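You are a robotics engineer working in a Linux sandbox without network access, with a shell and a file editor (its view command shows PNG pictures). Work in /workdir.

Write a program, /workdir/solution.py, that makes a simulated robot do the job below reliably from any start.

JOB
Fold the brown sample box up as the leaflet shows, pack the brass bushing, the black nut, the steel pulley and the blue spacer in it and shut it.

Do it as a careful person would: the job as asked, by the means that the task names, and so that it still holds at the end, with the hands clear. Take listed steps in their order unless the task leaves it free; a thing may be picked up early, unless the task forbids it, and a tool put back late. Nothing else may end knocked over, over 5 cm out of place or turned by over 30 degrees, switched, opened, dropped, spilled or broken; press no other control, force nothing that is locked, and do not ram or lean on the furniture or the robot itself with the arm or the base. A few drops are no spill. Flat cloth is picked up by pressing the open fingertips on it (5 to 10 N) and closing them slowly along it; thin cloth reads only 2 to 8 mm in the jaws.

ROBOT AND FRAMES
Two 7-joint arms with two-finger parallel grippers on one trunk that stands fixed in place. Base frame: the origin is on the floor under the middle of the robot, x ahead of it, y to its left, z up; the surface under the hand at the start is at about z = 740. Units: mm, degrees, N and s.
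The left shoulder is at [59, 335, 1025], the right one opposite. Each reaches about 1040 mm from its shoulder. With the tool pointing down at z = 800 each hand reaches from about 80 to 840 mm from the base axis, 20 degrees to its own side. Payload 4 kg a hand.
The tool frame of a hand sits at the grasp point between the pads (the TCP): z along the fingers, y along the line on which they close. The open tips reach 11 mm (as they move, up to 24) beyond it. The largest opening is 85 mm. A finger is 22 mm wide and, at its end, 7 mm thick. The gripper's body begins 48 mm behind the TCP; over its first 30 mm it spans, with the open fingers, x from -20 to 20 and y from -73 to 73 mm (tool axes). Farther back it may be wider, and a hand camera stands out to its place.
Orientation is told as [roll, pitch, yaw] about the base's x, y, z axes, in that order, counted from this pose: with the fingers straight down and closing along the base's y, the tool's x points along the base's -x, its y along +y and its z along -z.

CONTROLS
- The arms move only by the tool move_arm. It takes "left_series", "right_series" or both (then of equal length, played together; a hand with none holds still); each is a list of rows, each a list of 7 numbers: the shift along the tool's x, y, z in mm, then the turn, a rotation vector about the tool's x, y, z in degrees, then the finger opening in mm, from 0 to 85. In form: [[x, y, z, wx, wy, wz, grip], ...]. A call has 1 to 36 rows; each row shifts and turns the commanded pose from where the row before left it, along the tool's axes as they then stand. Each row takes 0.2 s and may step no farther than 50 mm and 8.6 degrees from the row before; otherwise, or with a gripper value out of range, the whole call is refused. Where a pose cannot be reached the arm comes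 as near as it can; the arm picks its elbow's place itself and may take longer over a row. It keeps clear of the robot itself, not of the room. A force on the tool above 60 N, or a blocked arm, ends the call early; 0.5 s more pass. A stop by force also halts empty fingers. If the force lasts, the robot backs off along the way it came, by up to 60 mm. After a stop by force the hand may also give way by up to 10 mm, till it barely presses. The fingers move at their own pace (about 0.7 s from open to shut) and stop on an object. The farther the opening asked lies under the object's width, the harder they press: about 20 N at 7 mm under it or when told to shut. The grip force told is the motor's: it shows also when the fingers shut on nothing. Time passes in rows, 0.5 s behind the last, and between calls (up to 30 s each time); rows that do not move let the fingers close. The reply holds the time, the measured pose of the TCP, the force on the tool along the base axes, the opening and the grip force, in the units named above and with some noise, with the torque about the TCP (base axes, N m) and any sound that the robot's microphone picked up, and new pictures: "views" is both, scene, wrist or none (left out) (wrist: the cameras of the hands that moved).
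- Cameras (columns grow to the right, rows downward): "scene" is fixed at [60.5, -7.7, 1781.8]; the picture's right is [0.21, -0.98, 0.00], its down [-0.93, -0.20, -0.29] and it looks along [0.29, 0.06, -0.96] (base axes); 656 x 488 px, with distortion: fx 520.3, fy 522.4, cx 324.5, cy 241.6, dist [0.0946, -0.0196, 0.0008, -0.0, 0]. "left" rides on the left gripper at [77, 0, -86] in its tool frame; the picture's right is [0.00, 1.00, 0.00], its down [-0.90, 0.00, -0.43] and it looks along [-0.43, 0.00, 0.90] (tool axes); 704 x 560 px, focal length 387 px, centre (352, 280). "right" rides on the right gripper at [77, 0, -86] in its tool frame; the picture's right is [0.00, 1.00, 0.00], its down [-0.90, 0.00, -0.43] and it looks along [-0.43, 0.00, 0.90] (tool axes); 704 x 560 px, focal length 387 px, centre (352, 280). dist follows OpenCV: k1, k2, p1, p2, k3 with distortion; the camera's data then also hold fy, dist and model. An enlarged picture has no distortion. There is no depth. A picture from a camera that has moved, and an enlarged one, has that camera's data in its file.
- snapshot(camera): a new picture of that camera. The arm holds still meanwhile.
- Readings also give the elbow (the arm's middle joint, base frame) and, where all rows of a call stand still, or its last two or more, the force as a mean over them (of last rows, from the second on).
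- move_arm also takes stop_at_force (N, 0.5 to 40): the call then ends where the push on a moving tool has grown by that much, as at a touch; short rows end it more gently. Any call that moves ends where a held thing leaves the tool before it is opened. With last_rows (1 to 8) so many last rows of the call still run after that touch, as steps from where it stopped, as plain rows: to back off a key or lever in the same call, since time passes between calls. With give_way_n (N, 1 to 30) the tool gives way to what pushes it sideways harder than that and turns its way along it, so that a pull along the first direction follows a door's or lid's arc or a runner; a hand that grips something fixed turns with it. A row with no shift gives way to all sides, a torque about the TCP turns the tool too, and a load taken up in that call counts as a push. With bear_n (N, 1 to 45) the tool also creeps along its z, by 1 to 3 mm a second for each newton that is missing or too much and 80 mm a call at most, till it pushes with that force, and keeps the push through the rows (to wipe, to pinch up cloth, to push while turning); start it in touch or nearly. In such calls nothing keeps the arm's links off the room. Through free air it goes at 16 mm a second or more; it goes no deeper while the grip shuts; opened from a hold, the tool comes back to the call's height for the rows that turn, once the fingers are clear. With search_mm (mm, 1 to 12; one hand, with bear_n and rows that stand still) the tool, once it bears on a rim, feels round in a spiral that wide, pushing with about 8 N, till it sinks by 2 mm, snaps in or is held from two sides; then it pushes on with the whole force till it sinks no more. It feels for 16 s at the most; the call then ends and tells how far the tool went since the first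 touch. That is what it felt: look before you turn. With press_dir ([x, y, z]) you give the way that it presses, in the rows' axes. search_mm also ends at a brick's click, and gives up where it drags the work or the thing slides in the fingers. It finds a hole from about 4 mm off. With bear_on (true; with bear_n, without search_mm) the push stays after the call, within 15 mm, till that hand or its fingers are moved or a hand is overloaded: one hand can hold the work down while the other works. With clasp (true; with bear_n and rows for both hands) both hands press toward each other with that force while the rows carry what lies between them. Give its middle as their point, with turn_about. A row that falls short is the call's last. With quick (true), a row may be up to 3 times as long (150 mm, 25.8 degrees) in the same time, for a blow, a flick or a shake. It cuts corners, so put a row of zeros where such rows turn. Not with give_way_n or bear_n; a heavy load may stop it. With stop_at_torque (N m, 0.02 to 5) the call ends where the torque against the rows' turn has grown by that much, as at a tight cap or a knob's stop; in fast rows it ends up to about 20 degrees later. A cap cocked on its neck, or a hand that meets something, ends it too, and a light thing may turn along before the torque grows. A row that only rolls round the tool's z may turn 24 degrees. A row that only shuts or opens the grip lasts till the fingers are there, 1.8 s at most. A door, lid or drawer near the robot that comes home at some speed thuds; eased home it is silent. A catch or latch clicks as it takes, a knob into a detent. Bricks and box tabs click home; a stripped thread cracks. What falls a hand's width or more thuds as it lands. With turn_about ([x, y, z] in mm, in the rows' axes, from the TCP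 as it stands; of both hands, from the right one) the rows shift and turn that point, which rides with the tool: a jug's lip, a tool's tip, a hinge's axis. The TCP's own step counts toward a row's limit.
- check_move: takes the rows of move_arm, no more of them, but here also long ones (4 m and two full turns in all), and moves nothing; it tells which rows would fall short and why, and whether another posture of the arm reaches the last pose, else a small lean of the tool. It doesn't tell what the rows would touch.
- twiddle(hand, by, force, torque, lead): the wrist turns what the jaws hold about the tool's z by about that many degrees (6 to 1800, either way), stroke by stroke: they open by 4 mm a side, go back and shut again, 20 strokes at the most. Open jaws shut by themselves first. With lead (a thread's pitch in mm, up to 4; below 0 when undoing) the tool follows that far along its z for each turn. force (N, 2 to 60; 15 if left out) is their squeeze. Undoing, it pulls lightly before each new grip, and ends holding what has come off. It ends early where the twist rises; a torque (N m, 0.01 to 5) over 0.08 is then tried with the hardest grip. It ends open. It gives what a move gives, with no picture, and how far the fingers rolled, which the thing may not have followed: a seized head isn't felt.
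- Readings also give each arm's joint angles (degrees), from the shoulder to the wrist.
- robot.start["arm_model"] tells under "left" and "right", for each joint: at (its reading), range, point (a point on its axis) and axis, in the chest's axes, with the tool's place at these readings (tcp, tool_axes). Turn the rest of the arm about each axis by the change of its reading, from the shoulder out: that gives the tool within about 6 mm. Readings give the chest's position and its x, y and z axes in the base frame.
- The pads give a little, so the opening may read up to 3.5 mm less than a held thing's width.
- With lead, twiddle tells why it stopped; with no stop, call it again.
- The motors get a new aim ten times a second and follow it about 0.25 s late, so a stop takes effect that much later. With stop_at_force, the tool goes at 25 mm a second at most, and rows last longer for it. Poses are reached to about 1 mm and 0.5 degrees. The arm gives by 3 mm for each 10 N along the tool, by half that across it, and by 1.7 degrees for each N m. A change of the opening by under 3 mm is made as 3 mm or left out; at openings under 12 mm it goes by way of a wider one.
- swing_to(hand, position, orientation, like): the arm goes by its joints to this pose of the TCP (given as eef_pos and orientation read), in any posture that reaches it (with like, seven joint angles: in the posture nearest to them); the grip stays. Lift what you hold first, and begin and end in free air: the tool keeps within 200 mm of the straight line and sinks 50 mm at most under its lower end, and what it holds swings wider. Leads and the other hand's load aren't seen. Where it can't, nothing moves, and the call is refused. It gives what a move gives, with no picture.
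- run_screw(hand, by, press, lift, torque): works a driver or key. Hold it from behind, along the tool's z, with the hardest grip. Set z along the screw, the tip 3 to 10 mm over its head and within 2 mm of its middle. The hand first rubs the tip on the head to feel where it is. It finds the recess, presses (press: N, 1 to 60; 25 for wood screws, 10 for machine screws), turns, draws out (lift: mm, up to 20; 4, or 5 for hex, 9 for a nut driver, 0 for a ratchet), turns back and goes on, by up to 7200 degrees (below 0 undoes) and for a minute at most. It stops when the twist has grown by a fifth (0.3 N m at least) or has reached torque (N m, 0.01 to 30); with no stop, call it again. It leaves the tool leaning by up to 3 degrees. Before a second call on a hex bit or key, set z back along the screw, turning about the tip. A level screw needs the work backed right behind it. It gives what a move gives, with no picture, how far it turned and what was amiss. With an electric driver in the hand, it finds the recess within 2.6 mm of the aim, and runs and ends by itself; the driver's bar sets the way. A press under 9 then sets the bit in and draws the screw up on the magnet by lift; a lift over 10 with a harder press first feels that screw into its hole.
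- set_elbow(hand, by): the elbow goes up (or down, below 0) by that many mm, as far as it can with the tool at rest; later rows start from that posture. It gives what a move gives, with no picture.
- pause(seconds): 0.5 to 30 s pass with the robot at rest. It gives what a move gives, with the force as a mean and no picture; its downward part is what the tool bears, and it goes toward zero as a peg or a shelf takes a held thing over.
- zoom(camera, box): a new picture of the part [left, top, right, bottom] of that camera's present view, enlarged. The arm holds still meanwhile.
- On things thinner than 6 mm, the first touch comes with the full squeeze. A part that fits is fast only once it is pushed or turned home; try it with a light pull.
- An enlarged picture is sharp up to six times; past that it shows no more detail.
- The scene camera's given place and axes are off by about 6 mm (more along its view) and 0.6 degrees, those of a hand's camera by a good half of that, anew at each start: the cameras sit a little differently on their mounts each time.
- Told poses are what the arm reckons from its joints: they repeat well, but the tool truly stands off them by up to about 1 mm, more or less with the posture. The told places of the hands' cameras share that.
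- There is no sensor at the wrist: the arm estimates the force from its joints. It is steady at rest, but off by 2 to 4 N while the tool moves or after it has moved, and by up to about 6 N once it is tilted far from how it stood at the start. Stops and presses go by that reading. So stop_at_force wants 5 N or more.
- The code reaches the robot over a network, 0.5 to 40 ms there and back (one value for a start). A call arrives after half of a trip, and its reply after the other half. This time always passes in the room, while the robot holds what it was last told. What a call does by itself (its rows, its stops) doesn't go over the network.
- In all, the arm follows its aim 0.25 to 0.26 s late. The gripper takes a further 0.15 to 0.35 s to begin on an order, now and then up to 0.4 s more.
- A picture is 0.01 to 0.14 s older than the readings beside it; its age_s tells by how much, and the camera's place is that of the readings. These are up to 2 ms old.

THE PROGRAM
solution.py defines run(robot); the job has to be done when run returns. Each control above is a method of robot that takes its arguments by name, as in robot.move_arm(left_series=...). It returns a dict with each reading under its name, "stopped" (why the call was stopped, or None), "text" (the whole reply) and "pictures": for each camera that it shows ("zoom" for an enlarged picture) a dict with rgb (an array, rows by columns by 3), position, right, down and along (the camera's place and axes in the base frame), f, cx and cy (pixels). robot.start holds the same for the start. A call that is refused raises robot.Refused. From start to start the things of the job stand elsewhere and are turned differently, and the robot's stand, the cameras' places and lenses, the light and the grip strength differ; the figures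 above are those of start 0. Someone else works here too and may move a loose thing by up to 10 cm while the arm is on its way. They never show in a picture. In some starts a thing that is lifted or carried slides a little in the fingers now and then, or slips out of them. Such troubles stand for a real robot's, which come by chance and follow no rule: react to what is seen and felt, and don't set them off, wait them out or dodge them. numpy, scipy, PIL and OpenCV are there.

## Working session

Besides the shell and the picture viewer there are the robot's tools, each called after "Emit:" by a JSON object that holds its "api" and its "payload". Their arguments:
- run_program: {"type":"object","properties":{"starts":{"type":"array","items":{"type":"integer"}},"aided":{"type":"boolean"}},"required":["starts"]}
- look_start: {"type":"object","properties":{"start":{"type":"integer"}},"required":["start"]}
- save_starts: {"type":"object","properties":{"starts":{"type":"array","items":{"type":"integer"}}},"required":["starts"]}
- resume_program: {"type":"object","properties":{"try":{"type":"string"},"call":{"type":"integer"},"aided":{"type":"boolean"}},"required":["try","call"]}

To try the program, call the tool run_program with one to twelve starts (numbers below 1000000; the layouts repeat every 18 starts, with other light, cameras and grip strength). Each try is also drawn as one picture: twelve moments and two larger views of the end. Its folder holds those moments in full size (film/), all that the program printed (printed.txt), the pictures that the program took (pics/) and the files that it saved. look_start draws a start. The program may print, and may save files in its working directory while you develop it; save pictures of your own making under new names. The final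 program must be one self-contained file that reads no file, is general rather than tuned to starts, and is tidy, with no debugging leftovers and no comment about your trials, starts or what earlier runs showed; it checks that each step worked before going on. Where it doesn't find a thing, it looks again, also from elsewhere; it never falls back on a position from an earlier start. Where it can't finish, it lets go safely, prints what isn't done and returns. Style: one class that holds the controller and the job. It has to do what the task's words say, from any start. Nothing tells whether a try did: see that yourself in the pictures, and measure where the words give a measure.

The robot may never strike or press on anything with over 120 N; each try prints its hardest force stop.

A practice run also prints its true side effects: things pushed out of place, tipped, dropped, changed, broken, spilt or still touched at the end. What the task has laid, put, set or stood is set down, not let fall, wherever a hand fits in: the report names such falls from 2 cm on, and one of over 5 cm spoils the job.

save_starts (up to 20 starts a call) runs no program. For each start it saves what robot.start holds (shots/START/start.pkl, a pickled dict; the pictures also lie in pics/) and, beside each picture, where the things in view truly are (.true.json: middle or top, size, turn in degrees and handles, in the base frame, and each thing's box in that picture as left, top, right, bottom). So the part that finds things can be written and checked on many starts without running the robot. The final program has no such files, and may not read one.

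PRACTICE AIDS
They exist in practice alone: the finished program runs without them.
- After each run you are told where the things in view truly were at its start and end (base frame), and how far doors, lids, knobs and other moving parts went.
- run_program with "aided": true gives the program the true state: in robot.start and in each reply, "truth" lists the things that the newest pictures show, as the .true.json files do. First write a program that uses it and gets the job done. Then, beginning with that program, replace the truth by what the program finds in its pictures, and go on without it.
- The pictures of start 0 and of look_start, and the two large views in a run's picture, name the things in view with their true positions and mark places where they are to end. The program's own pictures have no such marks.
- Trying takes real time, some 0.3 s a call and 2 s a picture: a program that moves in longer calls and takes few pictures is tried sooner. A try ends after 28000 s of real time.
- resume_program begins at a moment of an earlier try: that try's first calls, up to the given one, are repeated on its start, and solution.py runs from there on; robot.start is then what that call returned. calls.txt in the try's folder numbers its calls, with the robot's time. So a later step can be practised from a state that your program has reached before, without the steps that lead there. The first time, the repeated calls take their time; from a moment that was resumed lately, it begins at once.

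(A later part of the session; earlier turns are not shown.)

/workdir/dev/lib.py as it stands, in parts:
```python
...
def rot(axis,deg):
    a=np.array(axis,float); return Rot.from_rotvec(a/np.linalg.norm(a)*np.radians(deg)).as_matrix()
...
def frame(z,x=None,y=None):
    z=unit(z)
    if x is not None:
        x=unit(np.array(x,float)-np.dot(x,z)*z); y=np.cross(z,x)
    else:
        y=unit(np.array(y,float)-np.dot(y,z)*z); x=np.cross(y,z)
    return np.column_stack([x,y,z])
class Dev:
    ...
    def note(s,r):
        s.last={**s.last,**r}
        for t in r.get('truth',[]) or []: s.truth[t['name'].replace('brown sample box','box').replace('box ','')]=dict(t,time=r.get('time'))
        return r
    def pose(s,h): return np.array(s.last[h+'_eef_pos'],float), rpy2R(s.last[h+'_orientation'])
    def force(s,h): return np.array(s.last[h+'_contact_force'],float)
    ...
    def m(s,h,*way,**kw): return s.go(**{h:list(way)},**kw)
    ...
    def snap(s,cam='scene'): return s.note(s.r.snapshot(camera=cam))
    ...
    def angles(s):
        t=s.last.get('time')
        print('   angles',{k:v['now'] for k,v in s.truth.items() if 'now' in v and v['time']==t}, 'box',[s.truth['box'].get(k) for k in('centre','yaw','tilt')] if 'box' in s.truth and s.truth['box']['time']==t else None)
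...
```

Emit:
{"api": "resume_program", "payload": {"try": "005_start12", "call": 8, "aided": true}}

```text
start 12: the program ran to its end; ended at 39 s after 18 calls; force stops 0; side effects: sample box right side is still touched; sample box left side is still touched; picture: runs/012_start12/film.png
truly, at the start (base frame, mm): brown sample box middle [414.0, 45.0, 741.0], turned -178.0 degrees; brass bushing middle [615.0, 244.0, 750.0], turned 145.0 degrees; brown sample box inside top [414.0, 43.0, 743.0], turned -178.0 degrees; black nut middle [607.0, 132.0, 748.0], turned -98.0 degrees; steel pulley middle [294.0, -296.0, 749.0], turned -67.0 degrees; blue spacer middle [400.0, -359.0, 749.0], turned 98.0 degrees; brown sample box lid flap middle [422.0, -242.0, 741.0], turned to 0.0 degrees (shut 90.0, open 0.0); brown sample box left front ear middle [517.0, 150.0, 741.0], turned to -0.0 degrees (shut 90.0, open 0.0); brown sample box left lid wing middle [515.0, -152.0, 741.0], turned to 0.0 degrees (shut 90.0, open 0.0); brown sample box lid middle [419.0, -151.0, 741.0], turned to 0.0 degrees (shut 90.0, open 0.0); brown sample box inner wall middle [410.0, 200.0, 741.0], turned to 0.0 degrees (shut 90.0, open 0.0); brown sample box wall top middle [411.0, 173.0, 741.0], turned to -0.0 degrees (shut 90.0, open 0.0); brown sample box front wall middle [411.0, 146.0, 741.0], turned to -0.0 degrees (shut 90.0, open 0.0); brown sample box right lid wing middle [324.0, -157.0, 741.0], turned to 0.0 degrees (shut 90.0, open 0.0); brown sample box left side middle [520.0, 48.0, 741.0], turned to -0.0 degrees (shut 90.0, open 0.0); brown sample box back wall middle [417.0, -56.0, 741.0], turned to -0.0 degrees (shut 90.0, open 0.0)
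truly, at the end (base frame, mm): brown sample box middle [417.0, 43.0, 752.0], turned -179.0 degrees; brass bushing middle [615.0, 244.0, 750.0], turned 145.0 degrees; brown sample box inside top [417.0, 42.0, 754.0], turned -179.0 degrees; black nut middle [607.0, 132.0, 748.0], turned -98.0 degrees; brown sample box left side middle [522.0, 46.0, 741.0], turned to 7.6 degrees (shut 90.0, open 0.0); brown sample box right side middle [312.0, 41.0, 767.0], turned to 0.9 degrees (shut 90.0, open 0.0); brown sample box left front ear middle [519.0, 148.0, 742.0], turned to 0.5 degrees (shut 90.0, open 0.0); brown sample box right back ear middle [315.0, -59.0, 767.0], turned to 0.0 degrees (shut 90.0, open 0.0); brown sample box left back ear middle [524.0, -54.0, 742.0], turned to 0.5 degrees (shut 90.0, open 0.0); brown sample box right front ear middle [310.0, 143.0, 767.0], turned to -0.0 degrees (shut 90.0, open 0.0); brown sample box front wall middle [415.0, 144.0, 753.0], turned to 2.0 degrees (shut 90.0, open 0.0); brown sample box wall top middle [414.0, 172.0, 754.0], turned to -0.0 degrees (shut 90.0, open 0.0); brown sample box back wall middle [419.0, -57.0, 753.0], turned to 1.3 degrees (shut 90.0, open 0.0); brown sample box inner wall middle [414.0, 199.0, 755.0], turned to -0.0 degrees (shut 90.0, open 0.0); brown sample box right lid wing middle [328.0, -158.0, 769.0], turned to -0.0 degrees (shut 90.0, open 0.0); brown sample box left lid wing middle [517.0, -153.0, 745.0], turned to 2.2 degrees (shut 90.0, open 0.0)
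truly, parts that move: brown sample box lid flap turns from 90 (shut) to 0 (open) degrees: 0 at the start, 0 to 0 on the way, 0 at the end; brown sample box left front ear turns from 90 (shut) to 0 (open) degrees: -0 at the start, -0 to 0.5 on the way, 0.5 at the end; brown sample box left lid wing turns from 90 (shut) to 0 (open) degrees: 0 at the start, 0 to 2.2 on the way, 2.2 at the end; brown sample box lid turns from 90 (shut) to 0 (open) degrees: 0 at the start, 0 to 0 on the way, 0 at the end; brown sample box inner wall turns from 90 (shut) to 0 (open) degrees: 0 at the start, 0 to 0 on the way, -0 at the end; brown sample box wall top turns from 90 (shut) to 0 (open) degrees: -0 at the start, -0 to -0 on the way, -0 at the end; brown sample box front wall turns from 90 (shut) to 0 (open) degrees: -0 at the start, -0 to 3 on the way, 2 at the end; brown sample box right lid wing turns from 90 (shut) to 0 (open) degrees: 0 at the start, 0 to 0 on the way, -0 at the end
[21.5] None left p=[519.9  61.3 763.7] err=[ 1.2 -0.3 -4.3] F=[-1.5  1.6  7.9] w=0.0 
[22.6] None left p=[520.   61.3 764.2] err=[ 1.3 -0.3  4.2] F=[-1.4  1.   3.6] w=0.0 stopped in row 3 (left hand): the force on the tool changed by as much
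[23.9] bear left p=[520.3  61.4 763.1] err=[ 0.3  0.1 -1.1] F=[-7.2  4.9 31.9] w=0.0 
[25.6] push right p=[275.9  21.7 764.7] err=[-3.2  0.9  0.2] F=[-5.7  1.   0.8] w=0.0 
3 [127.6  19.7  10.4] [-4.   0.6  0.3]    {'left side': 2.7, 'back wall': 1.0} [([415.0, 43.0, 745.0], -178.0, 3)]
8 [125.6  19.4  28.9] [-5.9  1.1  0.3]    {'left side': 7.4, 'right side': 1.7, 'front wall': 0.8, 'back wall': 2.3} [([416.0, 43.0, 752.0], -178.0, 7)]
15 [121.   19.5  53.5] [-4.1 -0.9 -0.2]    {'left side': 13.7, 'right side': 3.8, 'front wall': 1.5, 'back wall': 4.0} [([418.0, 43.0, 761.0], -178.0, 14)]
22 [113.3  19.5  77.2] [-6.   0.6  0.4]    {'left side': 20.2, 'right side': 4.7, 'front wall': 2.1, 'back wall': 5.8} [([421.0, 44.0, 770.0], -179.0, 20)]
30 [100.8  19.4 103.5] [-5.7  0.1  1.5]    {'left side': 28.0, 'right side': 5.5, 'front wall': 2.6, 'back wall': 8.1} [([425.0, 44.0, 780.0], -179.0, 28)]
38 [ 84.8  19.5 128. ] [-7.1 -1.2  3.2]    {'left side': 35.5, 'right side': 7.0, 'front wall': 2.9, 'back wall': 10.8} [([431.0, 44.0, 789.0], -179.0, 36)]
46 [ 65.   19.5 149.7] [-6.6 -0.4  5.2]    {'left side': 42.5, 'right side': 10.8, 'front wall': 2.9, 'back wall': 13.6} [([438.0, 44.0, 797.0], -179.0, 43)]
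38 [ 84.  19. 129.] [-4.4 -0.8  3.4]    {'left side': 36.0, 'right side': 6.2, 'front wall': 3.0, 'back wall': 10.0} [([432.0, 44.0, 790.0], -179.0, 36)]
30 [ 99.8  19.1 104.5] [-5.8  0.6  3.2]    {'left side': 28.5, 'right side': 4.7, 'front wall': 3.0, 'back wall': 7.2} [([426.0, 44.0, 780.0], -179.0, 29)]
22 [112.4  19.1  78.2] [-6.1  0.5  2.5]    {'left side': 20.9, 'right side': 3.3, 'front wall': 3.0, 'back wall': 4.9} [([421.0, 44.0, 771.0], -179.0, 21)]
15 [120.2  18.9  53.8] [-4.3  0.5  1.2]    {'left side': 14.2, 'right side': 2.1, 'front wall': 2.8, 'back wall': 3.0} [([419.0, 44.0, 761.0], -179.0, 14)]
8 [125.   19.1  29.2] [-4.8  0.9  1.9]    {'left side': 7.6, 'right side': 0.9, 'front wall': 2.0, 'back wall': 1.3} [([417.0, 43.0, 752.0], -179.0, 8)]
```

```bash
cd /workdir; cat > solution.py <<'EOF'
import sys; sys.path.insert(0,'/workdir/dev')
from lib import *
def run(robot):
    d=Dev(robot)
    o,B=np.array([415.3,43.6,740.3]),rot(Z,-178.6)
    P=lambda x,y,z:o+B@np.array([x,y,z],float)
    D=lambda x,y,z:B@np.array([x,y,z],float)
    T=np.array([0,0,24.2]); E=np.array([-11,0,24.2])
    def tip(p,R,T=T): return (p-R@T,R)
    def where(h,T=T): p,R=d.pose(h); return B.T@(p+R@T-o)
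    RL=d.cmd['left'][1]; RR=frame(-Z,x=D(1,0,0))
    def arc(th,r,drop=1.3):
        t=np.radians(th); return P(-81.6+r*np.cos(t)+drop*np.sin(t),20,1.5+r*np.sin(t)-drop*np.cos(t))
    r=210.9-3.5
    for top in (0,60,75):
        if top:
            d.m('left',tip(P(-105,0,10),RL),step=10)
            d.m('left',(None,),(None,),(None,),(None,),bear_n=30,bear_on=True,press_dir=list(RL.T@-Z),say='bear'); d.angles()
            d.m('right',tip(P(135,20,0),RR,E),tip(arc(0,r,1.5),RR,E),step=3,say='push')
            d.m('right',*[tip(arc(t,r-0.02*t),rot(D(0,1,0),-max(t-40,0))@RR,E) for t in [1,2,4,*np.arange(6,top+1,3)]],step=20,say='up'); d.angles()
            d.m('right',*[tip(arc(t,r-0.02*t),rot(D(0,1,0),-max(t-40,0))@RR,E) for t in np.arange(top,5,-3)],step=20); d.angles()
        d.m('right',tip(arc(2,r),RR,E),tip(arc(2,r+12),RR,E),step=10); d.angles()
        d.m('left',tip(P(-105,0,30),RL),step=10); d.angles()
        robot.pause(seconds=5); d.m('left',(None,)); d.angles()
        o[:2]=d.truth['box']['centre'][:2]
EOF
```

```text
(no output)
```

Emit:
{"api": "resume_program", "payload": {"try": "012_start12", "call": 25, "aided": true}}

```text
start 12: the program ran to its end; ended at 96 s after 22 calls; force stops 0; side effects: none; picture: runs/013_start12/film.png
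truly, at the start (base frame, mm): brown sample box middle [414.0, 45.0, 741.0], turned -178.0 degrees; brass bushing middle [615.0, 244.0, 750.0], turned 145.0 degrees; brown sample box inside top [414.0, 43.0, 743.0], turned -178.0 degrees; black nut middle [607.0, 132.0, 748.0], turned -98.0 degrees; steel pulley middle [294.0, -296.0, 749.0], turned -67.0 degrees; blue spacer middle [400.0, -359.0, 749.0], turned 98.0 degrees; brown sample box lid flap middle [422.0, -242.0, 741.0], turned to 0.0 degrees (shut 90.0, open 0.0); brown sample box left front ear middle [517.0, 150.0, 741.0], turned to -0.0 degrees (shut 90.0, open 0.0); brown sample box left lid wing middle [515.0, -152.0, 741.0], turned to 0.0 degrees (shut 90.0, open 0.0); brown sample box lid middle [419.0, -151.0, 741.0], turned to 0.0 degrees (shut 90.0, open 0.0); brown sample box inner wall middle [410.0, 200.0, 741.0], turned to 0.0 degrees (shut 90.0, open 0.0); brown sample box wall top middle [411.0, 173.0, 741.0], turned to -0.0 degrees (shut 90.0, open 0.0); brown sample box front wall middle [411.0, 146.0, 741.0], turned to -0.0 degrees (shut 90.0, open 0.0); brown sample box right lid wing middle [324.0, -157.0, 741.0], turned to 0.0 degrees (shut 90.0, open 0.0); brown sample box left side middle [520.0, 48.0, 741.0], turned to -0.0 degrees (shut 90.0, open 0.0); brown sample box back wall middle [417.0, -56.0, 741.0], turned to -0.0 degrees (shut 90.0, open 0.0)
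truly, at the end (base frame, mm): brown sample box middle [415.0, 40.0, 741.0], turned -178.0 degrees; brown sample box inside top [415.0, 38.0, 743.0], turned -178.0 degrees; black nut middle [607.0, 132.0, 748.0], turned -98.0 degrees; steel pulley middle [294.0, -296.0, 749.0], turned -67.0 degrees; blue spacer middle [400.0, -359.0, 749.0], turned 98.0 degrees; brown sample box left side middle [520.0, 44.0, 747.0], turned to 12.6 degrees (shut 90.0, open 0.0); brown sample box right side middle [310.0, 36.0, 744.0], turned to 5.2 degrees (shut 90.0, open 0.0); brown sample box left front ear middle [516.0, 146.0, 747.0], turned to 1.1 degrees (shut 90.0, open 0.0); brown sample box right back ear middle [314.0, -64.0, 744.0], turned to 0.0 degrees (shut 90.0, open 0.0); brown sample box left back ear middle [524.0, -57.0, 747.0], turned to 1.3 degrees (shut 90.0, open 0.0); brown sample box right front ear middle [306.0, 138.0, 744.0], turned to -0.0 degrees (shut 90.0, open 0.0); brown sample box front wall middle [412.0, 141.0, 742.0], turned to 0.8 degrees (shut 90.0, open 0.0); brown sample box back wall middle [419.0, -61.0, 743.0], turned to 3.7 degrees (shut 90.0, open 0.0); brown sample box wall top middle [411.0, 168.0, 742.0], turned to -0.0 degrees (shut 90.0, open 0.0); brown sample box inner wall middle [410.0, 195.0, 743.0], turned to -0.0 degrees (shut 90.0, open 0.0); brown sample box right lid wing middle [327.0, -163.0, 746.0], turned to -0.0 degrees (shut 90.0, open 0.0)
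truly, parts that move: brown sample box lid flap turns from 90 (shut) to 0 (open) degrees: 0 at the start, 0 to 0 on the way, 0 at the end; brown sample box left front ear turns from 90 (shut) to 0 (open) degrees: -0 at the start, -0 to 1.1 on the way, 1.1 at the end; brown sample box left lid wing turns from 90 (shut) to 0 (open) degrees: 0 at the start, 0 to 0.7 on the way, 0.7 at the end; brown sample box lid turns from 90 (shut) to 0 (open) degrees: 0 at the start, 0 to 0 on the way, 0 at the end; brown sample box inner wall turns from 90 (shut) to 0 (open) degrees: 0 at the start, 0 to 0 on the way, -0 at the end; brown sample box wall top turns from 90 (shut) to 0 (open) degrees: -0 at the start, -0 to -0 on the way, -0 at the end; brown sample box front wall turns from 90 (shut) to 0 (open) degrees: -0 at the start, -0 to 3 on the way, 0.8 at the end; brown sample box right lid wing turns from 90 (shut) to 0 (open) degrees: 0 at the start, 0 to 0 on the way, -0 at the end
8.  764.5] err=[-1.5 -0.7  0. ] F=[-7.4 -2.1  1.7] w=0.0 
[57.3] up right p=[390.5  22.1 947.9] err=[-0.3  0.7  1.7] F=[-3.  -0.1  0.9] w=0.0 
    {'left side': 56.5, 'right side': 15.9, 'left front ear': 0.6, 'front wall': 2.2, 'back wall': 24.1} [([452.0, 44.0, 810.0], -179.0, 57)]
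    {'left side': 7.7, 'right side': 2.3, 'left front ear': 0.8, 'front wall': 2.1, 'back wall': 6.2} [([416.0, 42.0, 752.0], -178.0, 8)]
    {'left side': 6.5, 'right side': 2.1, 'left front ear': 0.8, 'front wall': 1.5, 'back wall': 6.1} [([416.0, 42.0, 751.0], -178.0, 6)]
[64.1] None left p=[518.1  58.2 774.1] err=[ -1.3  -0.5 -15.8] F=[-0.4  0.6 -0.5] w=0.0 
    {'left side': 15.5, 'right side': 2.1, 'left front ear': 0.8, 'front wall': 0.8, 'back wall': 5.3} [([415.0, 41.0, 741.0], -178.0, 0)]
[70.3] None left p=[518.1  58.2 774.1] err=[ -1.3  -0.5 -15.8] F=[-0.3  0.6 -0.9] w=0.0 
    {'left side': 15.6, 'right side': 2.1, 'left front ear': 0.8, 'front wall': 0.8, 'back wall': 5.3} [([415.0, 41.0, 741.0], -178.0, 0)]
[71.5] None left p=[518.3  57.9 763.2] err=[-1.1  0.2 -6.7] F=[-4.9  4.8 18.6] w=0.0 
[72.8] bear left p=[518.3  57.9 763.1] err=[-1.1  0.2 -6.8] F=[-7.6  7.1 30.5] w=0.0 
    {'left side': 12.1, 'right side': 2.1, 'left front ear': 0.8, 'front wall': 1.6, 'back wall': 5.3} [([417.0, 41.0, 759.0], -178.0, 12)]
[74.7] push right p=[277.8  17.6 764.6] err=[-0.9 -0.1  0.1] F=[-7.7 -0.3  4.3] w=0.0 
[80.7] up right p=[448.5  21.8 966.5] err=[1.1 0.  0. ] F=[ 2.8 -0.1  0.2] w=0.0 
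    {'left side': 4.0, 'left front ear': 1.1, 'left back ear': 1.9, 'front wall': 0.9, 'back wall': 3.5, 'right side': 6.1, 'left lid wing': 0.7} [([416.0, 40.0, 747.0], -178.0, 4)]
    {'left side': 3.5, 'right side': 6.1, 'left front ear': 1.1, 'left back ear': 1.9, 'front wall': 0.9, 'back wall': 3.5} [([416.0, 40.0, 746.0], -178.0, 4)]
    {'left side': 2.7, 'right side': 5.2, 'left front ear': 1.1, 'left back ear': 1.9, 'front wall': 0.9, 'back wall': 3.6} [([416.0, 40.0, 745.0], -178.0, 3)]
[89.3] None left p=[519.1  56.6 775.2] err=[ -0.3  -1.1 -14.7] F=[-0.5 -1.3  0.7] w=0.0 
    {'left side': 12.6, 'right side': 5.2, 'left front ear': 1.1, 'left back ear': 1.3, 'front wall': 0.8, 'back wall': 3.7} [([415.0, 40.0, 741.0], -178.0, 0)]
[95.6] None left p=[519.1  56.4 775.1] err=[ -0.3  -1.3 -14.8] F=[-0.4 -1.3  0.7] w=0.0 
    {'left side': 12.6, 'right side': 5.2, 'left front ear': 1.1, 'left back ear': 1.3, 'front wall': 0.8, 'back wall': 3.7} [([415.0, 40.0, 741.0], -178.0, 0)]
```

```bash
cd /workdir; head -9 runs/013_start12/printed.txt | cut -c1-220
```

```text
    {'left side': 2.5, 'front wall': 1.3} [([417.0, 43.0, 745.0], -178.0, 3)]
[41.8] None left p=[517.2  61.2 774.2] err=[ -2.5   0.9 -15.7] F=[-0.9 -0.6  0.7] w=0.0 
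    {'left side': 11.1, 'front wall': 0.9} [([415.0, 42.0, 741.0], -178.0, 0)]
[48.0] None left p=[517.2  61.  774.1] err=[ -2.5   0.7 -15.8] F=[-1.1 -0.5  0.7] w=0.0 
    {'left side': 11.1, 'front wall': 0.9} [([415.0, 42.0, 741.0], -178.0, 0)]
[49.1] None left p=[518.7  60.1 763.3] err=[-0.7  1.4 -6.6] F=[-2.4  3.2 17.7] w=0.0 
[50.5] bear left p=[518.7  60.1 763.2] err=[-0.7  1.4 -6.7] F=[-5.5  5.9 31.4] w=0.0 
    {'left side': 6.1, 'front wall': 0.9, 'back wall': 1.7} [([415.0, 42.0, 750.0], -178.0, 6)]
[52.4] push right p=[277.2  18.  764.5] err=[-1.5 -0.7  0. ] F=[-7.4 -2.1  1.7] w=0.0 
```

```bash
cd /workdir; cat > solution.py <<'EOF'
import sys; sys.path.insert(0,'/workdir/dev')
from lib import *
def run(robot):
    d=Dev(robot)
    o,B=np.array([415,39.6,740.3]),rot(Z,-177.8)
    P=lambda x,y,z:o+B@np.array([x,y,z],float)
    D=lambda x,y,z:B@np.array([x,y,z],float)
    T=np.array([0,0,24.2]); E=np.array([-11,0,24.2])
    def tip(p,R,T=T): return (p-R@T,R)
    def where(h,T=T): p,R=d.pose(h); return B.T@(p+R@T-o)
    RL=d.cmd['left'][1]; RR=frame(-Z,x=D(1,0,0))
    d.m('left',tip(P(-105,0,40),RL),tip(P(-30,-10,40),RL),tip(P(-30,-10,10),RL))
    d.m('left',tip(P(-30,-10,-8),RL),step=5,say='hold')
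    def arc(th,r,drop=1.3):
        t=np.radians(th); return P(81.6+r*np.cos(t)+drop*np.sin(t),30,1.5+r*np.sin(t)-drop*np.cos(t))
    d.m('right',tip(P(138,30,0.5),RR,E),tip(P(129.3-5,30,0.5),RR,E),step=4,say='push')
    d.m('right',*[tip(arc(t,43.5)-[0,0,4],RR,E) for t in (8,12,16,20,25,30,35,40,45)],step=4,say='lift'); d.angles()
    d.m('right',tip(P(130,30,25),RR,E)); d.angles()
    for th in (60,75,90,100,110,120,130,145):
        t=np.radians(th); z=25 if th<140 else 20
        x=81.6+(47.6*np.cos(t) if th<90 else (z-1.5)/np.tan(t))+1.5/np.sin(t)
        d.m('right',tip(P(x,30,z),RR,E),step=8); a=d.truth['right side']['now']; f=d.force('right')
        d.m('right',tip(P(x+25,30,z),RR,E),step=8); print(th,a,f,'->',d.truth['right side']['now'],d.truth['box']['centre'])
    d.snap('scene')
EOF
tail -3 runs/013_start12/calls.txt
```

```text
45 89.3 s move_arm
46 94.8 s pause
47 95.6 s move_arm
```

Emit:
{"api": "resume_program", "payload": {"try": "013_start12", "call": 47, "aided": true}}

```text
start 12: the program ran to its end; ended at 126 s after 22 calls; force stops 0; side effects: sample box is still touched; picture: runs/014_start12/film.png
truly, at the start (base frame, mm): brown sample box middle [414.0, 45.0, 741.0], turned -178.0 degrees; brass bushing middle [615.0, 244.0, 750.0], turned 145.0 degrees; brown sample box inside top [414.0, 43.0, 743.0], turned -178.0 degrees; black nut middle [607.0, 132.0, 748.0], turned -98.0 degrees; steel pulley middle [294.0, -296.0, 749.0], turned -67.0 degrees; blue spacer middle [400.0, -359.0, 749.0], turned 98.0 degrees; brown sample box lid flap middle [422.0, -242.0, 741.0], turned to 0.0 degrees (shut 90.0, open 0.0); brown sample box left front ear middle [517.0, 150.0, 741.0], turned to -0.0 degrees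 (shut 90.0, open 0.0); brown sample box left lid wing middle [515.0, -152.0, 741.0], turned to 0.0 degrees (shut 90.0, open 0.0); brown sample box lid middle [419.0, -151.0, 741.0], turned to 0.0 degrees (shut 90.0, open 0.0); brown sample box inner wall middle [410.0, 200.0, 741.0], turned to 0.0 degrees (shut 90.0, open 0.0); brown sample box wall top middle [411.0, 173.0, 741.0], turned to -0.0 degrees (shut 90.0, open 0.0); brown sample box front wall middle [411.0, 146.0, 741.0], turned to -0.0 degrees (shut 90.0, open 0.0); brown sample box right lid wing middle [324.0, -157.0, 741.0], turned to 0.0 degrees (shut 90.0, open 0.0); brown sample box left side middle [520.0, 48.0, 741.0], turned to -0.0 degrees (shut 90.0, open 0.0); brown sample box back wall middle [417.0, -56.0, 741.0], turned to -0.0 degrees (shut 90.0, open 0.0)
truly, at the end (base frame, mm): brown sample box middle [417.0, 39.0, 741.0], turned -178.0 degrees; brass bushing middle [615.0, 244.0, 750.0], turned 145.0 degrees; black nut middle [607.0, 132.0, 748.0], turned -98.0 degrees; steel pulley middle [294.0, -296.0, 749.0], turned -67.0 degrees; brown sample box right side middle [312.0, 34.0, 747.0], turned to 13.7 degrees (shut 90.0, open 0.0); brown sample box right back ear middle [316.0, -66.0, 747.0], turned to 0.0 degrees (shut 90.0, open 0.0); brown sample box left side middle [522.0, 43.0, 747.0], turned to 12.6 degrees (shut 90.0, open 0.0); brown sample box front wall middle [412.0, 139.0, 742.0], turned to 0.8 degrees (shut 90.0, open 0.0); brown sample box left front ear middle [517.0, 145.0, 747.0], turned to 1.1 degrees (shut 90.0, open 0.0); brown sample box wall top middle [411.0, 167.0, 742.0], turned to -0.0 degrees (shut 90.0, open 0.0); brown sample box back wall middle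 [421.0, -62.0, 743.0], turned to 3.7 degrees (shut 90.0, open 0.0); brown sample box inner wall middle [410.0, 194.0, 743.0], turned to -0.0 degrees (shut 90.0, open 0.0); brown sample box right front ear middle [308.0, 137.0, 747.0], turned to -0.0 degrees (shut 90.0, open 0.0); brown sample box left back ear middle [525.0, -57.0, 747.0], turned to 1.3 degrees (shut 90.0, open 0.0); brown sample box right lid wing middle [330.0, -164.0, 746.0], turned to -0.0 degrees (shut 90.0, open 0.0); brown sample box lid middle [425.0, -157.0, 746.0], turned to -2.4 degrees (shut 90.0, open 0.0)
truly, parts that move: brown sample box lid flap turns from 90 (shut) to 0 (open) degrees: 0 at the start, 0 to 0 on the way, 0 at the end; brown sample box left front ear turns from 90 (shut) to 0 (open) degrees: -0 at the start, -0 to 1.1 on the way, 1.1 at the end; brown sample box left lid wing turns from 90 (shut) to 0 (open) degrees: 0 at the start, 0 to 2.2 on the way, 0.7 at the end; brown sample box lid turns from 90 (shut) to 0 (open) degrees: 0 at the start, -2.4 to 0 on the way, -2.4 at the end; brown sample box inner wall turns from 90 (shut) to 0 (open) degrees: 0 at the start, 0 to 0 on the way, -0 at the end; brown sample box wall top turns from 90 (shut) to 0 (open) degrees: -0 at the start, -0 to -0 on the way, -0 at the end; brown sample box front wall turns from 90 (shut) to 0 (open) degrees: -0 at the start, -0 to 2.2 on the way, 0.8 at the end; brown sample box right lid wing turns from 90 (shut) to 0 (open) degrees: 0 at the start, 0 to 0 on the way, -0 at the end
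[98.2] hold left p=[443.9  64.8 763.2] err=[-0.2  0.  11.2] F=[-3.4  3.9 27.2] w=0.0 
[100.3] push right p=[277.1   4.7 764.7] err=[-3.9  0.3 -0.3] F=[-5.3 -0.1  1.4] w=0.0 
[102.7] lift right p=[287.    4.1 790.2] err=[-5.  -0.8 -1.6] F=[-6.1 -1.6 -0.8] w=0.0 
    {'right side': 37.6, 'left side': 12.6, 'front wall': 0.8, 'left front ear': 1.1, 'back wall': 3.7, 'left back ear': 1.3} [([416.0, 39.0, 741.0], -178.0, 0)]
    {'right side': 13.7, 'left side': 12.6, 'front wall': 0.8, 'left front ear': 1.1, 'back wall': 3.7, 'left back ear': 1.3} [([416.0, 39.0, 741.0], -178.0, 0)]
60 13.7 [-0.4  0.9  0.5] -> 13.7 [416.0, 39.0, 741.0]
75 13.7 [-0.9  1.7  0.3] -> 13.7 [416.0, 39.0, 741.0]
90 13.7 [-0.1  0.4 -0.4] -> 13.7 [416.0, 39.0, 741.0]
100 13.7 [-0.1  0.3  0.9] -> 13.7 [416.0, 39.0, 741.0]
110 13.7 [0.3 1.3 0.2] -> 13.7 [416.0, 39.0, 741.0]
120 13.7 [-0.7  0.8  0. ] -> 13.7 [416.0, 39.0, 741.0]
130 13.7 [-0.1  0.9 -0.1] -> 13.7 [417.0, 39.0, 741.0]
145 13.7 [-1.4  1.4  0.1] -> 13.7 [417.0, 39.0, 741.0]
```

```bash
cd /workdir; python3 - <<'EOF'
s=open('solution.py').read()
s=s.replace("for t in (8,12,16,20,25,30,35,40,45)],step=4,say='lift'); d.angles()","for t in (8,12,16,20,25,30,35,40,45,50)],step=4,say='lift'); d.angles()")
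s=s.replace("    d.m('right',tip(P(130,30,25),RR,E)); d.angles()\n","    d.m('right',tip(P(102,30,28),RR,E),step=3,say='in'); d.angles()\n")
s=s.replace("(60,75,90,100,110,120,130,145)","(75,90,100,110,120,130,140,150)").replace("x+25","x+30")
open('solution.py','w').write(s)
EOF
```

```text
(no output)
```

Emit:
{"api": "resume_program", "payload": {"try": "013_start12", "call": 47, "aided": true}}

```text
start 12: the program ran to its end; ended at 127 s after 22 calls; force stops 0; side effects: sample box is still touched; sample box right side is still touched; picture: runs/015_start12/film.png
truly, at the start (base frame, mm): brown sample box middle [414.0, 45.0, 741.0], turned -178.0 degrees; brass bushing middle [615.0, 244.0, 750.0], turned 145.0 degrees; brown sample box inside top [414.0, 43.0, 743.0], turned -178.0 degrees; black nut middle [607.0, 132.0, 748.0], turned -98.0 degrees; steel pulley middle [294.0, -296.0, 749.0], turned -67.0 degrees; blue spacer middle [400.0, -359.0, 749.0], turned 98.0 degrees; brown sample box lid flap middle [422.0, -242.0, 741.0], turned to 0.0 degrees (shut 90.0, open 0.0); brown sample box left front ear middle [517.0, 150.0, 741.0], turned to -0.0 degrees (shut 90.0, open 0.0); brown sample box left lid wing middle [515.0, -152.0, 741.0], turned to 0.0 degrees (shut 90.0, open 0.0); brown sample box lid middle [419.0, -151.0, 741.0], turned to 0.0 degrees (shut 90.0, open 0.0); brown sample box inner wall middle [410.0, 200.0, 741.0], turned to 0.0 degrees (shut 90.0, open 0.0); brown sample box wall top middle [411.0, 173.0, 741.0], turned to -0.0 degrees (shut 90.0, open 0.0); brown sample box front wall middle [411.0, 146.0, 741.0], turned to -0.0 degrees (shut 90.0, open 0.0); brown sample box right lid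 wing middle [324.0, -157.0, 741.0], turned to 0.0 degrees (shut 90.0, open 0.0); brown sample box left side middle [520.0, 48.0, 741.0], turned to -0.0 degrees (shut 90.0, open 0.0); brown sample box back wall middle [417.0, -56.0, 741.0], turned to -0.0 degrees (shut 90.0, open 0.0)
truly, at the end (base frame, mm): brown sample box middle [431.0, 40.0, 741.0], turned -175.0 degrees; brass bushing middle [615.0, 244.0, 750.0], turned 145.0 degrees; black nut middle [607.0, 132.0, 748.0], turned -98.0 degrees; steel pulley middle [294.0, -296.0, 749.0], turned -67.0 degrees; blue spacer middle [400.0, -359.0, 749.0], turned 98.0 degrees; brown sample box right side middle [327.0, 31.0, 750.0], turned to 21.3 degrees (shut 90.0, open 0.0); brown sample box right back ear middle [335.0, -69.0, 750.0], turned to 0.0 degrees (shut 90.0, open 0.0); brown sample box front wall middle [422.0, 140.0, 742.0], turned to 0.3 degrees (shut 90.0, open 0.0); brown sample box left side middle [535.0, 48.0, 747.0], turned to 12.8 degrees (shut 90.0, open 0.0); brown sample box wall top middle [420.0, 168.0, 742.0], turned to -0.0 degrees (shut 90.0, open 0.0); brown sample box left front ear middle [527.0, 150.0, 747.0], turned to 0.8 degrees (shut 90.0, open 0.0); brown sample box back wall middle [439.0, -61.0, 744.0], turned to 5.6 degrees (shut 90.0, open 0.0); brown sample box right front ear middle [319.0, 133.0, 750.0], turned to -0.0 degrees (shut 90.0, open 0.0); brown sample box inner wall middle [418.0, 194.0, 742.0], turned to -0.0 degrees (shut 90.0, open 0.0); brown sample box left back ear middle [543.0, -52.0, 747.0], turned to 0.9 degrees (shut 90.0, open 0.0); brown sample box right lid wing middle [352.0, -166.0, 752.0], turned to -0.0 degrees (shut 90.0, open 0.0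)
truly, parts that move: brown sample box lid flap turns from 90 (shut) to 0 (open) degrees: 0 at the start, 0 to 0 on the way, 0 at the end; brown sample box left front ear turns from 90 (shut) to 0 (open) degrees: -0 at the start, -0 to 1.1 on the way, 0.8 at the end; brown sample box left lid wing turns from 90 (shut) to 0 (open) degrees: 0 at the start, 0 to 0 on the way, 0 at the end; brown sample box lid turns from 90 (shut) to 0 (open) degrees: 0 at the start, 0 to 0 on the way, 0 at the end; brown sample box inner wall turns from 90 (shut) to 0 (open) degrees: 0 at the start, 0 to 0 on the way, -0 at the end; brown sample box wall top turns from 90 (shut) to 0 (open) degrees: -0 at the start, -0 to -0 on the way, -0 at the end; brown sample box front wall turns from 90 (shut) to 0 (open) degrees: -0 at the start, -0 to 0.8 on the way, 0.3 at the end; brown sample box right lid wing turns from 90 (shut) to 0 (open) degrees: 0 at the start, 0 to 0 on the way, -0 at the end
[98.2] hold left p=[443.9  64.4 763.2] err=[-0.2 -0.4 11.2] F=[-3.3  3.8 27.3] w=0.0 
[100.3] push right p=[277.1   4.7 764.7] err=[-3.9  0.3 -0.3] F=[-5.4  0.5  1.8] w=0.0 
[102.8] lift right p=[289.6   4.1 793.6] err=[-5.1 -0.9 -0.9] F=[-6.4 -0.7  0.4] w=0.0 
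    {'right side': 42.8, 'left side': 12.6, 'front wall': 0.8, 'left front ear': 1.1, 'back wall': 3.7, 'left back ear': 1.3} [([416.0, 39.0, 741.0], -178.0, 0)]
[104.0] in right p=[297.5   5.9 793.4] err=[-5.7  0.6  0.9] F=[-9.7  0.2  4.6] w=0.0 
    {'right side': 52.4, 'left side': 12.6, 'front wall': 0.8, 'left front ear': 1.1, 'back wall': 3.7, 'left back ear': 1.3} [([418.0, 39.0, 741.0], -177.0, 0)]
75 66.0 [-5.1  0.3  2.8] -> 30.3 [418.0, 39.0, 741.0]
90 25.9 [0.3 0.2 0.1] -> 25.7 [431.0, 40.0, 741.0]
100 25.7 [-0.6  0.1 -0.8] -> 25.7 [431.0, 40.0, 741.0]
110 25.7 [0.1 1.4 1.3] -> 25.7 [431.0, 40.0, 741.0]
120 25.7 [-0.9  1.5  0.3] -> 25.7 [431.0, 40.0, 741.0]
130 25.7 [-0.2 -0.6 -0.1] -> 25.7 [431.0, 40.0, 741.0]
140 24.2 [-0.9  2.2  0. ] -> 20.9 [431.0, 40.0, 741.0]
150 22.2 [0.6 0.8 0.3] -> 21.4 [431.0, 40.0, 741.0]
```

```bash
cd /workdir; python3 - <<'EOF'
s=open('solution.py').read()
s=s[:s.index("    d.m('right',tip(P(102")]
s+='''    def at(th,s):
        t=np.radians(th)
        return arc(th,47.6)-[0,0,s] if th<90 else arc(th,47.6-s,1.5)
    d.m('right',tip(P(135,30,22),RR,E),step=5); d.angles()
    for top in (75,90,105,120,135,150,165,175):
        cur=d.truth['right side']['now']; s=min(12,47.6*np.sin(np.radians(cur))-2)
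        d.m('right',tip(at(cur,s)+D(6,0,0),RR,E),*[tip(at(t,s)-D(2*(t<60),0,0),RR,E) for t in np.linspace(cur,top,12)],step=8); a=d.truth['right side']['now']; f=d.force('right')
        d.m('right',*[tip(at(t,s),RR,E) for t in np.linspace(top,top-65,8) if t>40],step=8); d.m('right',(d.cmd['right'][0]+D(10,0,0),))
        print(top,a,f,'->',d.truth['right side']['now'],d.truth['box']['centre'])
    d.snap('scene')
'''
open('solution.py','w').write(s)
EOF
```

```text
(no output)
```

Emit:
{"api": "resume_program", "payload": {"try": "013_start12", "call": 47, "aided": true}}

```text
start 12: the program ran to its end; ended at 152 s after 30 calls; force stops 0; side effects: sample box is still touched; sample box right side is still touched; picture: runs/016_start12/film.png
truly, at the start (base frame, mm): brown sample box middle [414.0, 45.0, 741.0], turned -178.0 degrees; brass bushing middle [615.0, 244.0, 750.0], turned 145.0 degrees; brown sample box inside top [414.0, 43.0, 743.0], turned -178.0 degrees; black nut middle [607.0, 132.0, 748.0], turned -98.0 degrees; steel pulley middle [294.0, -296.0, 749.0], turned -67.0 degrees; blue spacer middle [400.0, -359.0, 749.0], turned 98.0 degrees; brown sample box lid flap middle [422.0, -242.0, 741.0], turned to 0.0 degrees (shut 90.0, open 0.0); brown sample box left front ear middle [517.0, 150.0, 741.0], turned to -0.0 degrees (shut 90.0, open 0.0); brown sample box left lid wing middle [515.0, -152.0, 741.0], turned to 0.0 degrees (shut 90.0, open 0.0); brown sample box lid middle [419.0, -151.0, 741.0], turned to 0.0 degrees (shut 90.0, open 0.0); brown sample box inner wall middle [410.0, 200.0, 741.0], turned to 0.0 degrees (shut 90.0, open 0.0); brown sample box wall top middle [411.0, 173.0, 741.0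], turned to -0.0 degrees (shut 90.0, open 0.0); brown sample box front wall middle [411.0, 146.0, 741.0], turned to -0.0 degrees (shut 90.0, open 0.0); brown sample box right lid wing middle [324.0, -157.0, 741.0], turned to 0.0 degrees (shut 90.0, open 0.0); brown sample box left side middle [520.0, 48.0, 741.0], turned to -0.0 degrees (shut 90.0, open 0.0); brown sample box back wall middle [417.0, -56.0, 741.0], turned to -0.0 degrees (shut 90.0, open 0.0)
truly, at the end (base frame, mm): brown sample box middle [418.0, 39.0, 741.0], turned -177.0 degrees; brass bushing middle [615.0, 244.0, 750.0], turned 145.0 degrees; black nut middle [607.0, 132.0, 748.0], turned -98.0 degrees; steel pulley middle [294.0, -296.0, 749.0], turned -67.0 degrees; blue spacer middle [400.0, -359.0, 749.0], turned 98.0 degrees; brown sample box right side middle [335.0, 34.0, 766.0], turned to 86.7 degrees (shut 90.0, open 0.0); brown sample box right back ear middle [325.0, -62.0, 765.0], turned to -31.7 degrees (shut 90.0, open 0.0); brown sample box left side middle [523.0, 44.0, 747.0], turned to 12.7 degrees (shut 90.0, open 0.0); brown sample box front wall middle [413.0, 139.0, 742.0], turned to 0.4 degrees (shut 90.0, open 0.0); brown sample box left front ear middle [517.0, 146.0, 747.0], turned to 1.1 degrees (shut 90.0, open 0.0); brown sample box wall top middle [411.0, 167.0, 742.0], turned to -0.0 degrees (shut 90.0, open 0.0); brown sample box back wall middle [423.0, -62.0, 743.0], turned to 4.4 degrees (shut 90.0, open 0.0); brown sample box right front ear middle [315.0, 132.0, 765.0], turned to -31.6 degrees (shut 90.0, open 0.0); brown sample box inner wall middle [410.0, 193.0, 742.0], turned to -0.0 degrees (shut 90.0, open 0.0); brown sample box left back ear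 middle [527.0, -56.0, 747.0], turned to 1.2 degrees (shut 90.0, open 0.0); brown sample box right lid wing middle [332.0, -165.0, 748.0], turned to -0.0 degrees (shut 90.0, open 0.0)
truly, parts that move: brown sample box lid flap turns from 90 (shut) to 0 (open) degrees: 0 at the start, 0 to 0 on the way, 0 at the end; brown sample box left front ear turns from 90 (shut) to 0 (open) degrees: -0 at the start, -0 to 1.1 on the way, 1.1 at the end; brown sample box left lid wing turns from 90 (shut) to 0 (open) degrees: 0 at the start, 0 to 0 on the way, 0 at the end; brown sample box lid turns from 90 (shut) to 0 (open) degrees: 0 at the start, 0 to 0 on the way, 0 at the end; brown sample box inner wall turns from 90 (shut) to 0 (open) degrees: 0 at the start, 0 to 0 on the way, -0 at the end; brown sample box wall top turns from 90 (shut) to 0 (open) degrees: -0 at the start, -0 to -0 on the way, -0 at the end; brown sample box front wall turns from 90 (shut) to 0 (open) degrees: -0 at the start, -0 to 0.8 on the way, 0.4 at the end; brown sample box right lid wing turns from 90 (shut) to 0 (open) degrees: 0 at the start, 0 to 0 on the way, -0 at the end
[98.2] hold left p=[443.9  64.4 763.2] err=[-0.2 -0.4 11.2] F=[-3.3  3.8 27.3] w=0.0 
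[100.3] push right p=[277.1   4.7 764.7] err=[-3.9  0.3 -0.3] F=[-5.4  0.5  1.8] w=0.0 
[102.8] lift right p=[289.6   4.1 793.6] err=[-5.1 -0.9 -0.9] F=[-6.4 -0.7  0.4] w=0.0 
    {'right side': 42.8, 'left side': 12.6, 'front wall': 0.8, 'left front ear': 1.1, 'back wall': 3.7, 'left back ear': 1.3} [([416.0, 39.0, 741.0], -178.0, 0)]
    {'right side': 17.1, 'left side': 12.6, 'front wall': 0.8, 'left front ear': 1.1, 'back wall': 3.7, 'left back ear': 1.3} [([416.0, 39.0, 741.0], -178.0, 0)]
75 68.0 [-4.3 -1.2  2.7] -> 32.1 [417.0, 39.0, 741.0]
90 84.0 [-2.8  1.   2.3] -> 40.5 [417.0, 39.0, 741.0]
105 96.6 [-4.7  0.2  2.9] -> 47.4 [417.0, 39.0, 741.0]
120 111.3 [-3.6 -0.2  3.4] -> 55.3 [417.0, 39.0, 741.0]
135 127.7 [-3.   1.7  3.2] -> 64.0 [417.0, 39.0, 741.0]
[137.1] None right p=[351.7   7.8 788.9] err=[-2.   0.6  3.8] F=[-4.6 -2.2 10.3] w=0.0 
150 138.7 [-4.6 -2.2 10.3] -> 71.2 [417.0, 39.0, 741.0]
[143.4] None right p=[353.6   7.6 786.1] err=[-4.   0.2  9.4] F=[-9.7 -3.9 19.7] w=0.0 
165 144.9 [-9.7 -3.9 19.7] -> 80.0 [418.0, 39.0, 741.0]
[149.6] None right p=[355.4   7.8 783.1] err=[-3.5  0.4 12.5] F=[-9.1 -6.6 28. ] w=0.0 
175 150.3 [-9.1 -6.6 28. ] -> 86.7 [418.0, 39.0, 741.0]
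```

```bash
cd /workdir; sed -n '62,72p' runs/016_start12/calls.txt | tr '\n' ';'; cat > solution.py <<'EOF'
import sys; sys.path.insert(0,'/workdir/dev')
from lib import *
def run(robot):
    d=Dev(robot)
    o,B=np.array([415,39.6,740.3]),rot(Z,-177.8)
    P=lambda x,y,z:o+B@np.array([x,y,z],float)
    D=lambda x,y,z:B@np.array([x,y,z],float)
    E=np.array([-11,0,24.2])
    def tip(p,R,T): return (p-R@T,R)
    RR=frame(-Z,x=D(1,0,0))
    def arc(th,r,drop=1.3):
        t=np.radians(th); return P(81.6+r*np.cos(t)+drop*np.sin(t),30,1.5+r*np.sin(t)-drop*np.cos(t))
    def at(th,s):
        return arc(th,47.6)-[0,0,s] if th<90 else arc(th,47.6-s,1.5)
    d.angles()
    for top,hold in ((135,0),(135,0),(135,0),(135,5),(135,30),(135,90),(100,0),(100,30)):
        cur=d.truth['right side']['now']; s=12
        d.m('right',tip(at(cur,s)+D(6,0,0),RR,E),*[tip(at(t,s),RR,E) for t in np.linspace(cur,top,12)],(None,),(None,),(None,),step=8); a=d.truth['right side']['now']; f=d.force('right')
        for k in range(0,hold,30): d.note(robot.pause(seconds=min(hold,30)))
        f2=d.force('right'); a2=d.truth['right side']['now']
        d.m('right',*[tip(at(t,s),RR,E) for t in np.linspace(top,55,8)],step=8); d.m('right',(d.cmd['right'][0]+D(10,0,0),)); b=d.truth['right side']['now']
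        d.note(robot.pause(seconds=15))
        print(top,hold,a,f,a2,f2,'->',b,d.truth['right side']['now'],d.force('right'),d.truth['right front ear']['now'])
EOF
```

```text
62 124.8 s move_arm;63 127.0 s move_arm;64 127.8 s move_arm;65 131.0 s move_arm;66 133.2 s move_arm;67 134.0 s move_arm;68 137.1 s move_arm;69 139.3 s move_arm;70 140.2 s move_arm;71 143.4 s move_arm;72 145.5 s move_arm;
```

Emit:
{"api": "resume_program", "payload": {"try": "016_start12", "call": 67, "aided": true}}

```text
start 12: the program ran to its end; ended at 475 s after 38 calls; force stops 0; side effects: sample box is still touched; picture: runs/017_start12/film.png
truly, at the start (base frame, mm): brown sample box middle [414.0, 45.0, 741.0], turned -178.0 degrees; brass bushing middle [615.0, 244.0, 750.0], turned 145.0 degrees; brown sample box inside top [414.0, 43.0, 743.0], turned -178.0 degrees; black nut middle [607.0, 132.0, 748.0], turned -98.0 degrees; steel pulley middle [294.0, -296.0, 749.0], turned -67.0 degrees; blue spacer middle [400.0, -359.0, 749.0], turned 98.0 degrees; brown sample box lid flap middle [422.0, -242.0, 741.0], turned to 0.0 degrees (shut 90.0, open 0.0); brown sample box left front ear middle [517.0, 150.0, 741.0], turned to -0.0 degrees (shut 90.0, open 0.0); brown sample box left lid wing middle [515.0, -152.0, 741.0], turned to 0.0 degrees (shut 90.0, open 0.0); brown sample box lid middle [419.0, -151.0, 741.0], turned to 0.0 degrees (shut 90.0, open 0.0); brown sample box inner wall middle [410.0, 200.0, 741.0], turned to 0.0 degrees (shut 90.0, open 0.0); brown sample box wall top middle [411.0, 173.0, 741.0], turned to -0.0 degrees (shut 90.0, open 0.0); brown sample box front wall middle [411.0, 146.0, 741.0], turned to -0.0 degrees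 (shut 90.0, open 0.0); brown sample box right lid wing middle [324.0, -157.0, 741.0], turned to 0.0 degrees (shut 90.0, open 0.0); brown sample box left side middle [520.0, 48.0, 741.0], turned to -0.0 degrees (shut 90.0, open 0.0); brown sample box back wall middle [417.0, -56.0, 741.0], turned to -0.0 degrees (shut 90.0, open 0.0)
truly, at the end (base frame, mm): brown sample box middle [418.0, 38.0, 741.0], turned -177.0 degrees; brass bushing middle [615.0, 244.0, 750.0], turned 145.0 degrees; black nut middle [607.0, 132.0, 748.0], turned -98.0 degrees; steel pulley middle [294.0, -296.0, 749.0], turned -67.0 degrees; blue spacer middle [400.0, -359.0, 749.0], turned 98.0 degrees; brown sample box right side middle [331.0, 33.0, 765.0], turned to 76.8 degrees (shut 90.0, open 0.0); brown sample box left side middle [523.0, 43.0, 747.0], turned to 13.0 degrees (shut 90.0, open 0.0); brown sample box front wall middle [413.0, 139.0, 742.0], turned to 0.3 degrees (shut 90.0, open 0.0); brown sample box right back ear middle [336.0, -67.0, 765.0], turned to -0.7 degrees (shut 90.0, open 0.0); brown sample box left front ear middle [517.0, 146.0, 747.0], turned to 0.7 degrees (shut 90.0, open 0.0); brown sample box wall top middle [411.0, 166.0, 742.0], turned to -0.0 degrees (shut 90.0, open 0.0); brown sample box back wall middle [423.0, -63.0, 743.0], turned to 3.0 degrees (shut 90.0, open 0.0); brown sample box inner wall middle [410.0, 193.0, 742.0], turned to -0.0 degrees (shut 90.0, open 0.0); brown sample box right front ear middle [326.0, 136.0, 765.0], turned to -0.2 degrees (shut 90.0, open 0.0); brown sample box left back ear middle [528.0, -57.0, 747.0], turned to 0.9 degrees (shut 90.0, open 0.0); brown sample box right lid wing middle [333.0, -166.0, 745.0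], turned to -0.0 degrees (shut 90.0, open 0.0)
truly, parts that move: brown sample box lid flap turns from 90 (shut) to 0 (open) degrees: 0 at the start, 0 to 0 on the way, 0 at the end; brown sample box left front ear turns from 90 (shut) to 0 (open) degrees: -0 at the start, -0 to 1.1 on the way, 0.7 at the end; brown sample box left lid wing turns from 90 (shut) to 0 (open) degrees: 0 at the start, 0 to 0 on the way, 0 at the end; brown sample box lid turns from 90 (shut) to 0 (open) degrees: 0 at the start, 0 to 0 on the way, 0 at the end; brown sample box inner wall turns from 90 (shut) to 0 (open) degrees: 0 at the start, 0 to 0 on the way, -0 at the end; brown sample box wall top turns from 90 (shut) to 0 (open) degrees: -0 at the start, -0 to -0 on the way, -0 at the end; brown sample box front wall turns from 90 (shut) to 0 (open) degrees: -0 at the start, -0 to 0.8 on the way, 0.3 at the end; brown sample box right lid wing turns from 90 (shut) to 0 (open) degrees: 0 at the start, 0 to 0 on the way, -0 at the end
    {'right side': 64.0, 'left side': 12.6, 'right back ear': -0.6, 'left front ear': 1.1, 'back wall': 3.3, 'left back ear': 1.3} [([417.0, 39.0, 741.0], -177.0, 0)]
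135 0 130.0 [-1.1  0.5  4.5] 130.0 [-1.1  0.5  4.5] -> 69.4 69.4 [ 0.5 -0.1  1.1] -0.3
135 0 129.3 [-1.5  0.8  3. ] 129.3 [-1.5  0.8  3. ] -> 72.2 72.1 [ 1.1  0.8 -0.8] -0.3
135 0 130.2 [-2.3  1.8  3.8] 130.2 [-2.3  1.8  3.8] -> 74.1 74.1 [-0.9  0.7  0.8] -0.3
135 5 130.0 [-2.8  2.4  3. ] 130.0 [-2.4  2.3  3. ] -> 76.7 76.6 [ 0.9 -0.3  2.2] -0.3
135 30 129.4 [-2.7  0.2  4.1] 129.4 [-2.6  0.4  4.1] -> 76.7 76.6 [0.7 0.8 0.4] -0.3
135 90 129.8 [-1.8  0.3  2.2] 129.8 [-1.4  0.2  2.3] -> 76.9 76.7 [0.2 0.9 0.7] -0.3
100 0 91.1 [-1.3  0.9  1.4] 91.1 [-1.3  0.9  1.4] -> 76.9 76.7 [-0.1  1.   0.1] -0.3
100 30 91.4 [-1.2 -0.1  0.6] 91.3 [-1.2 -0.2  0.2] -> 76.9 76.8 [-0.5  0.6  1.7] -0.2
```

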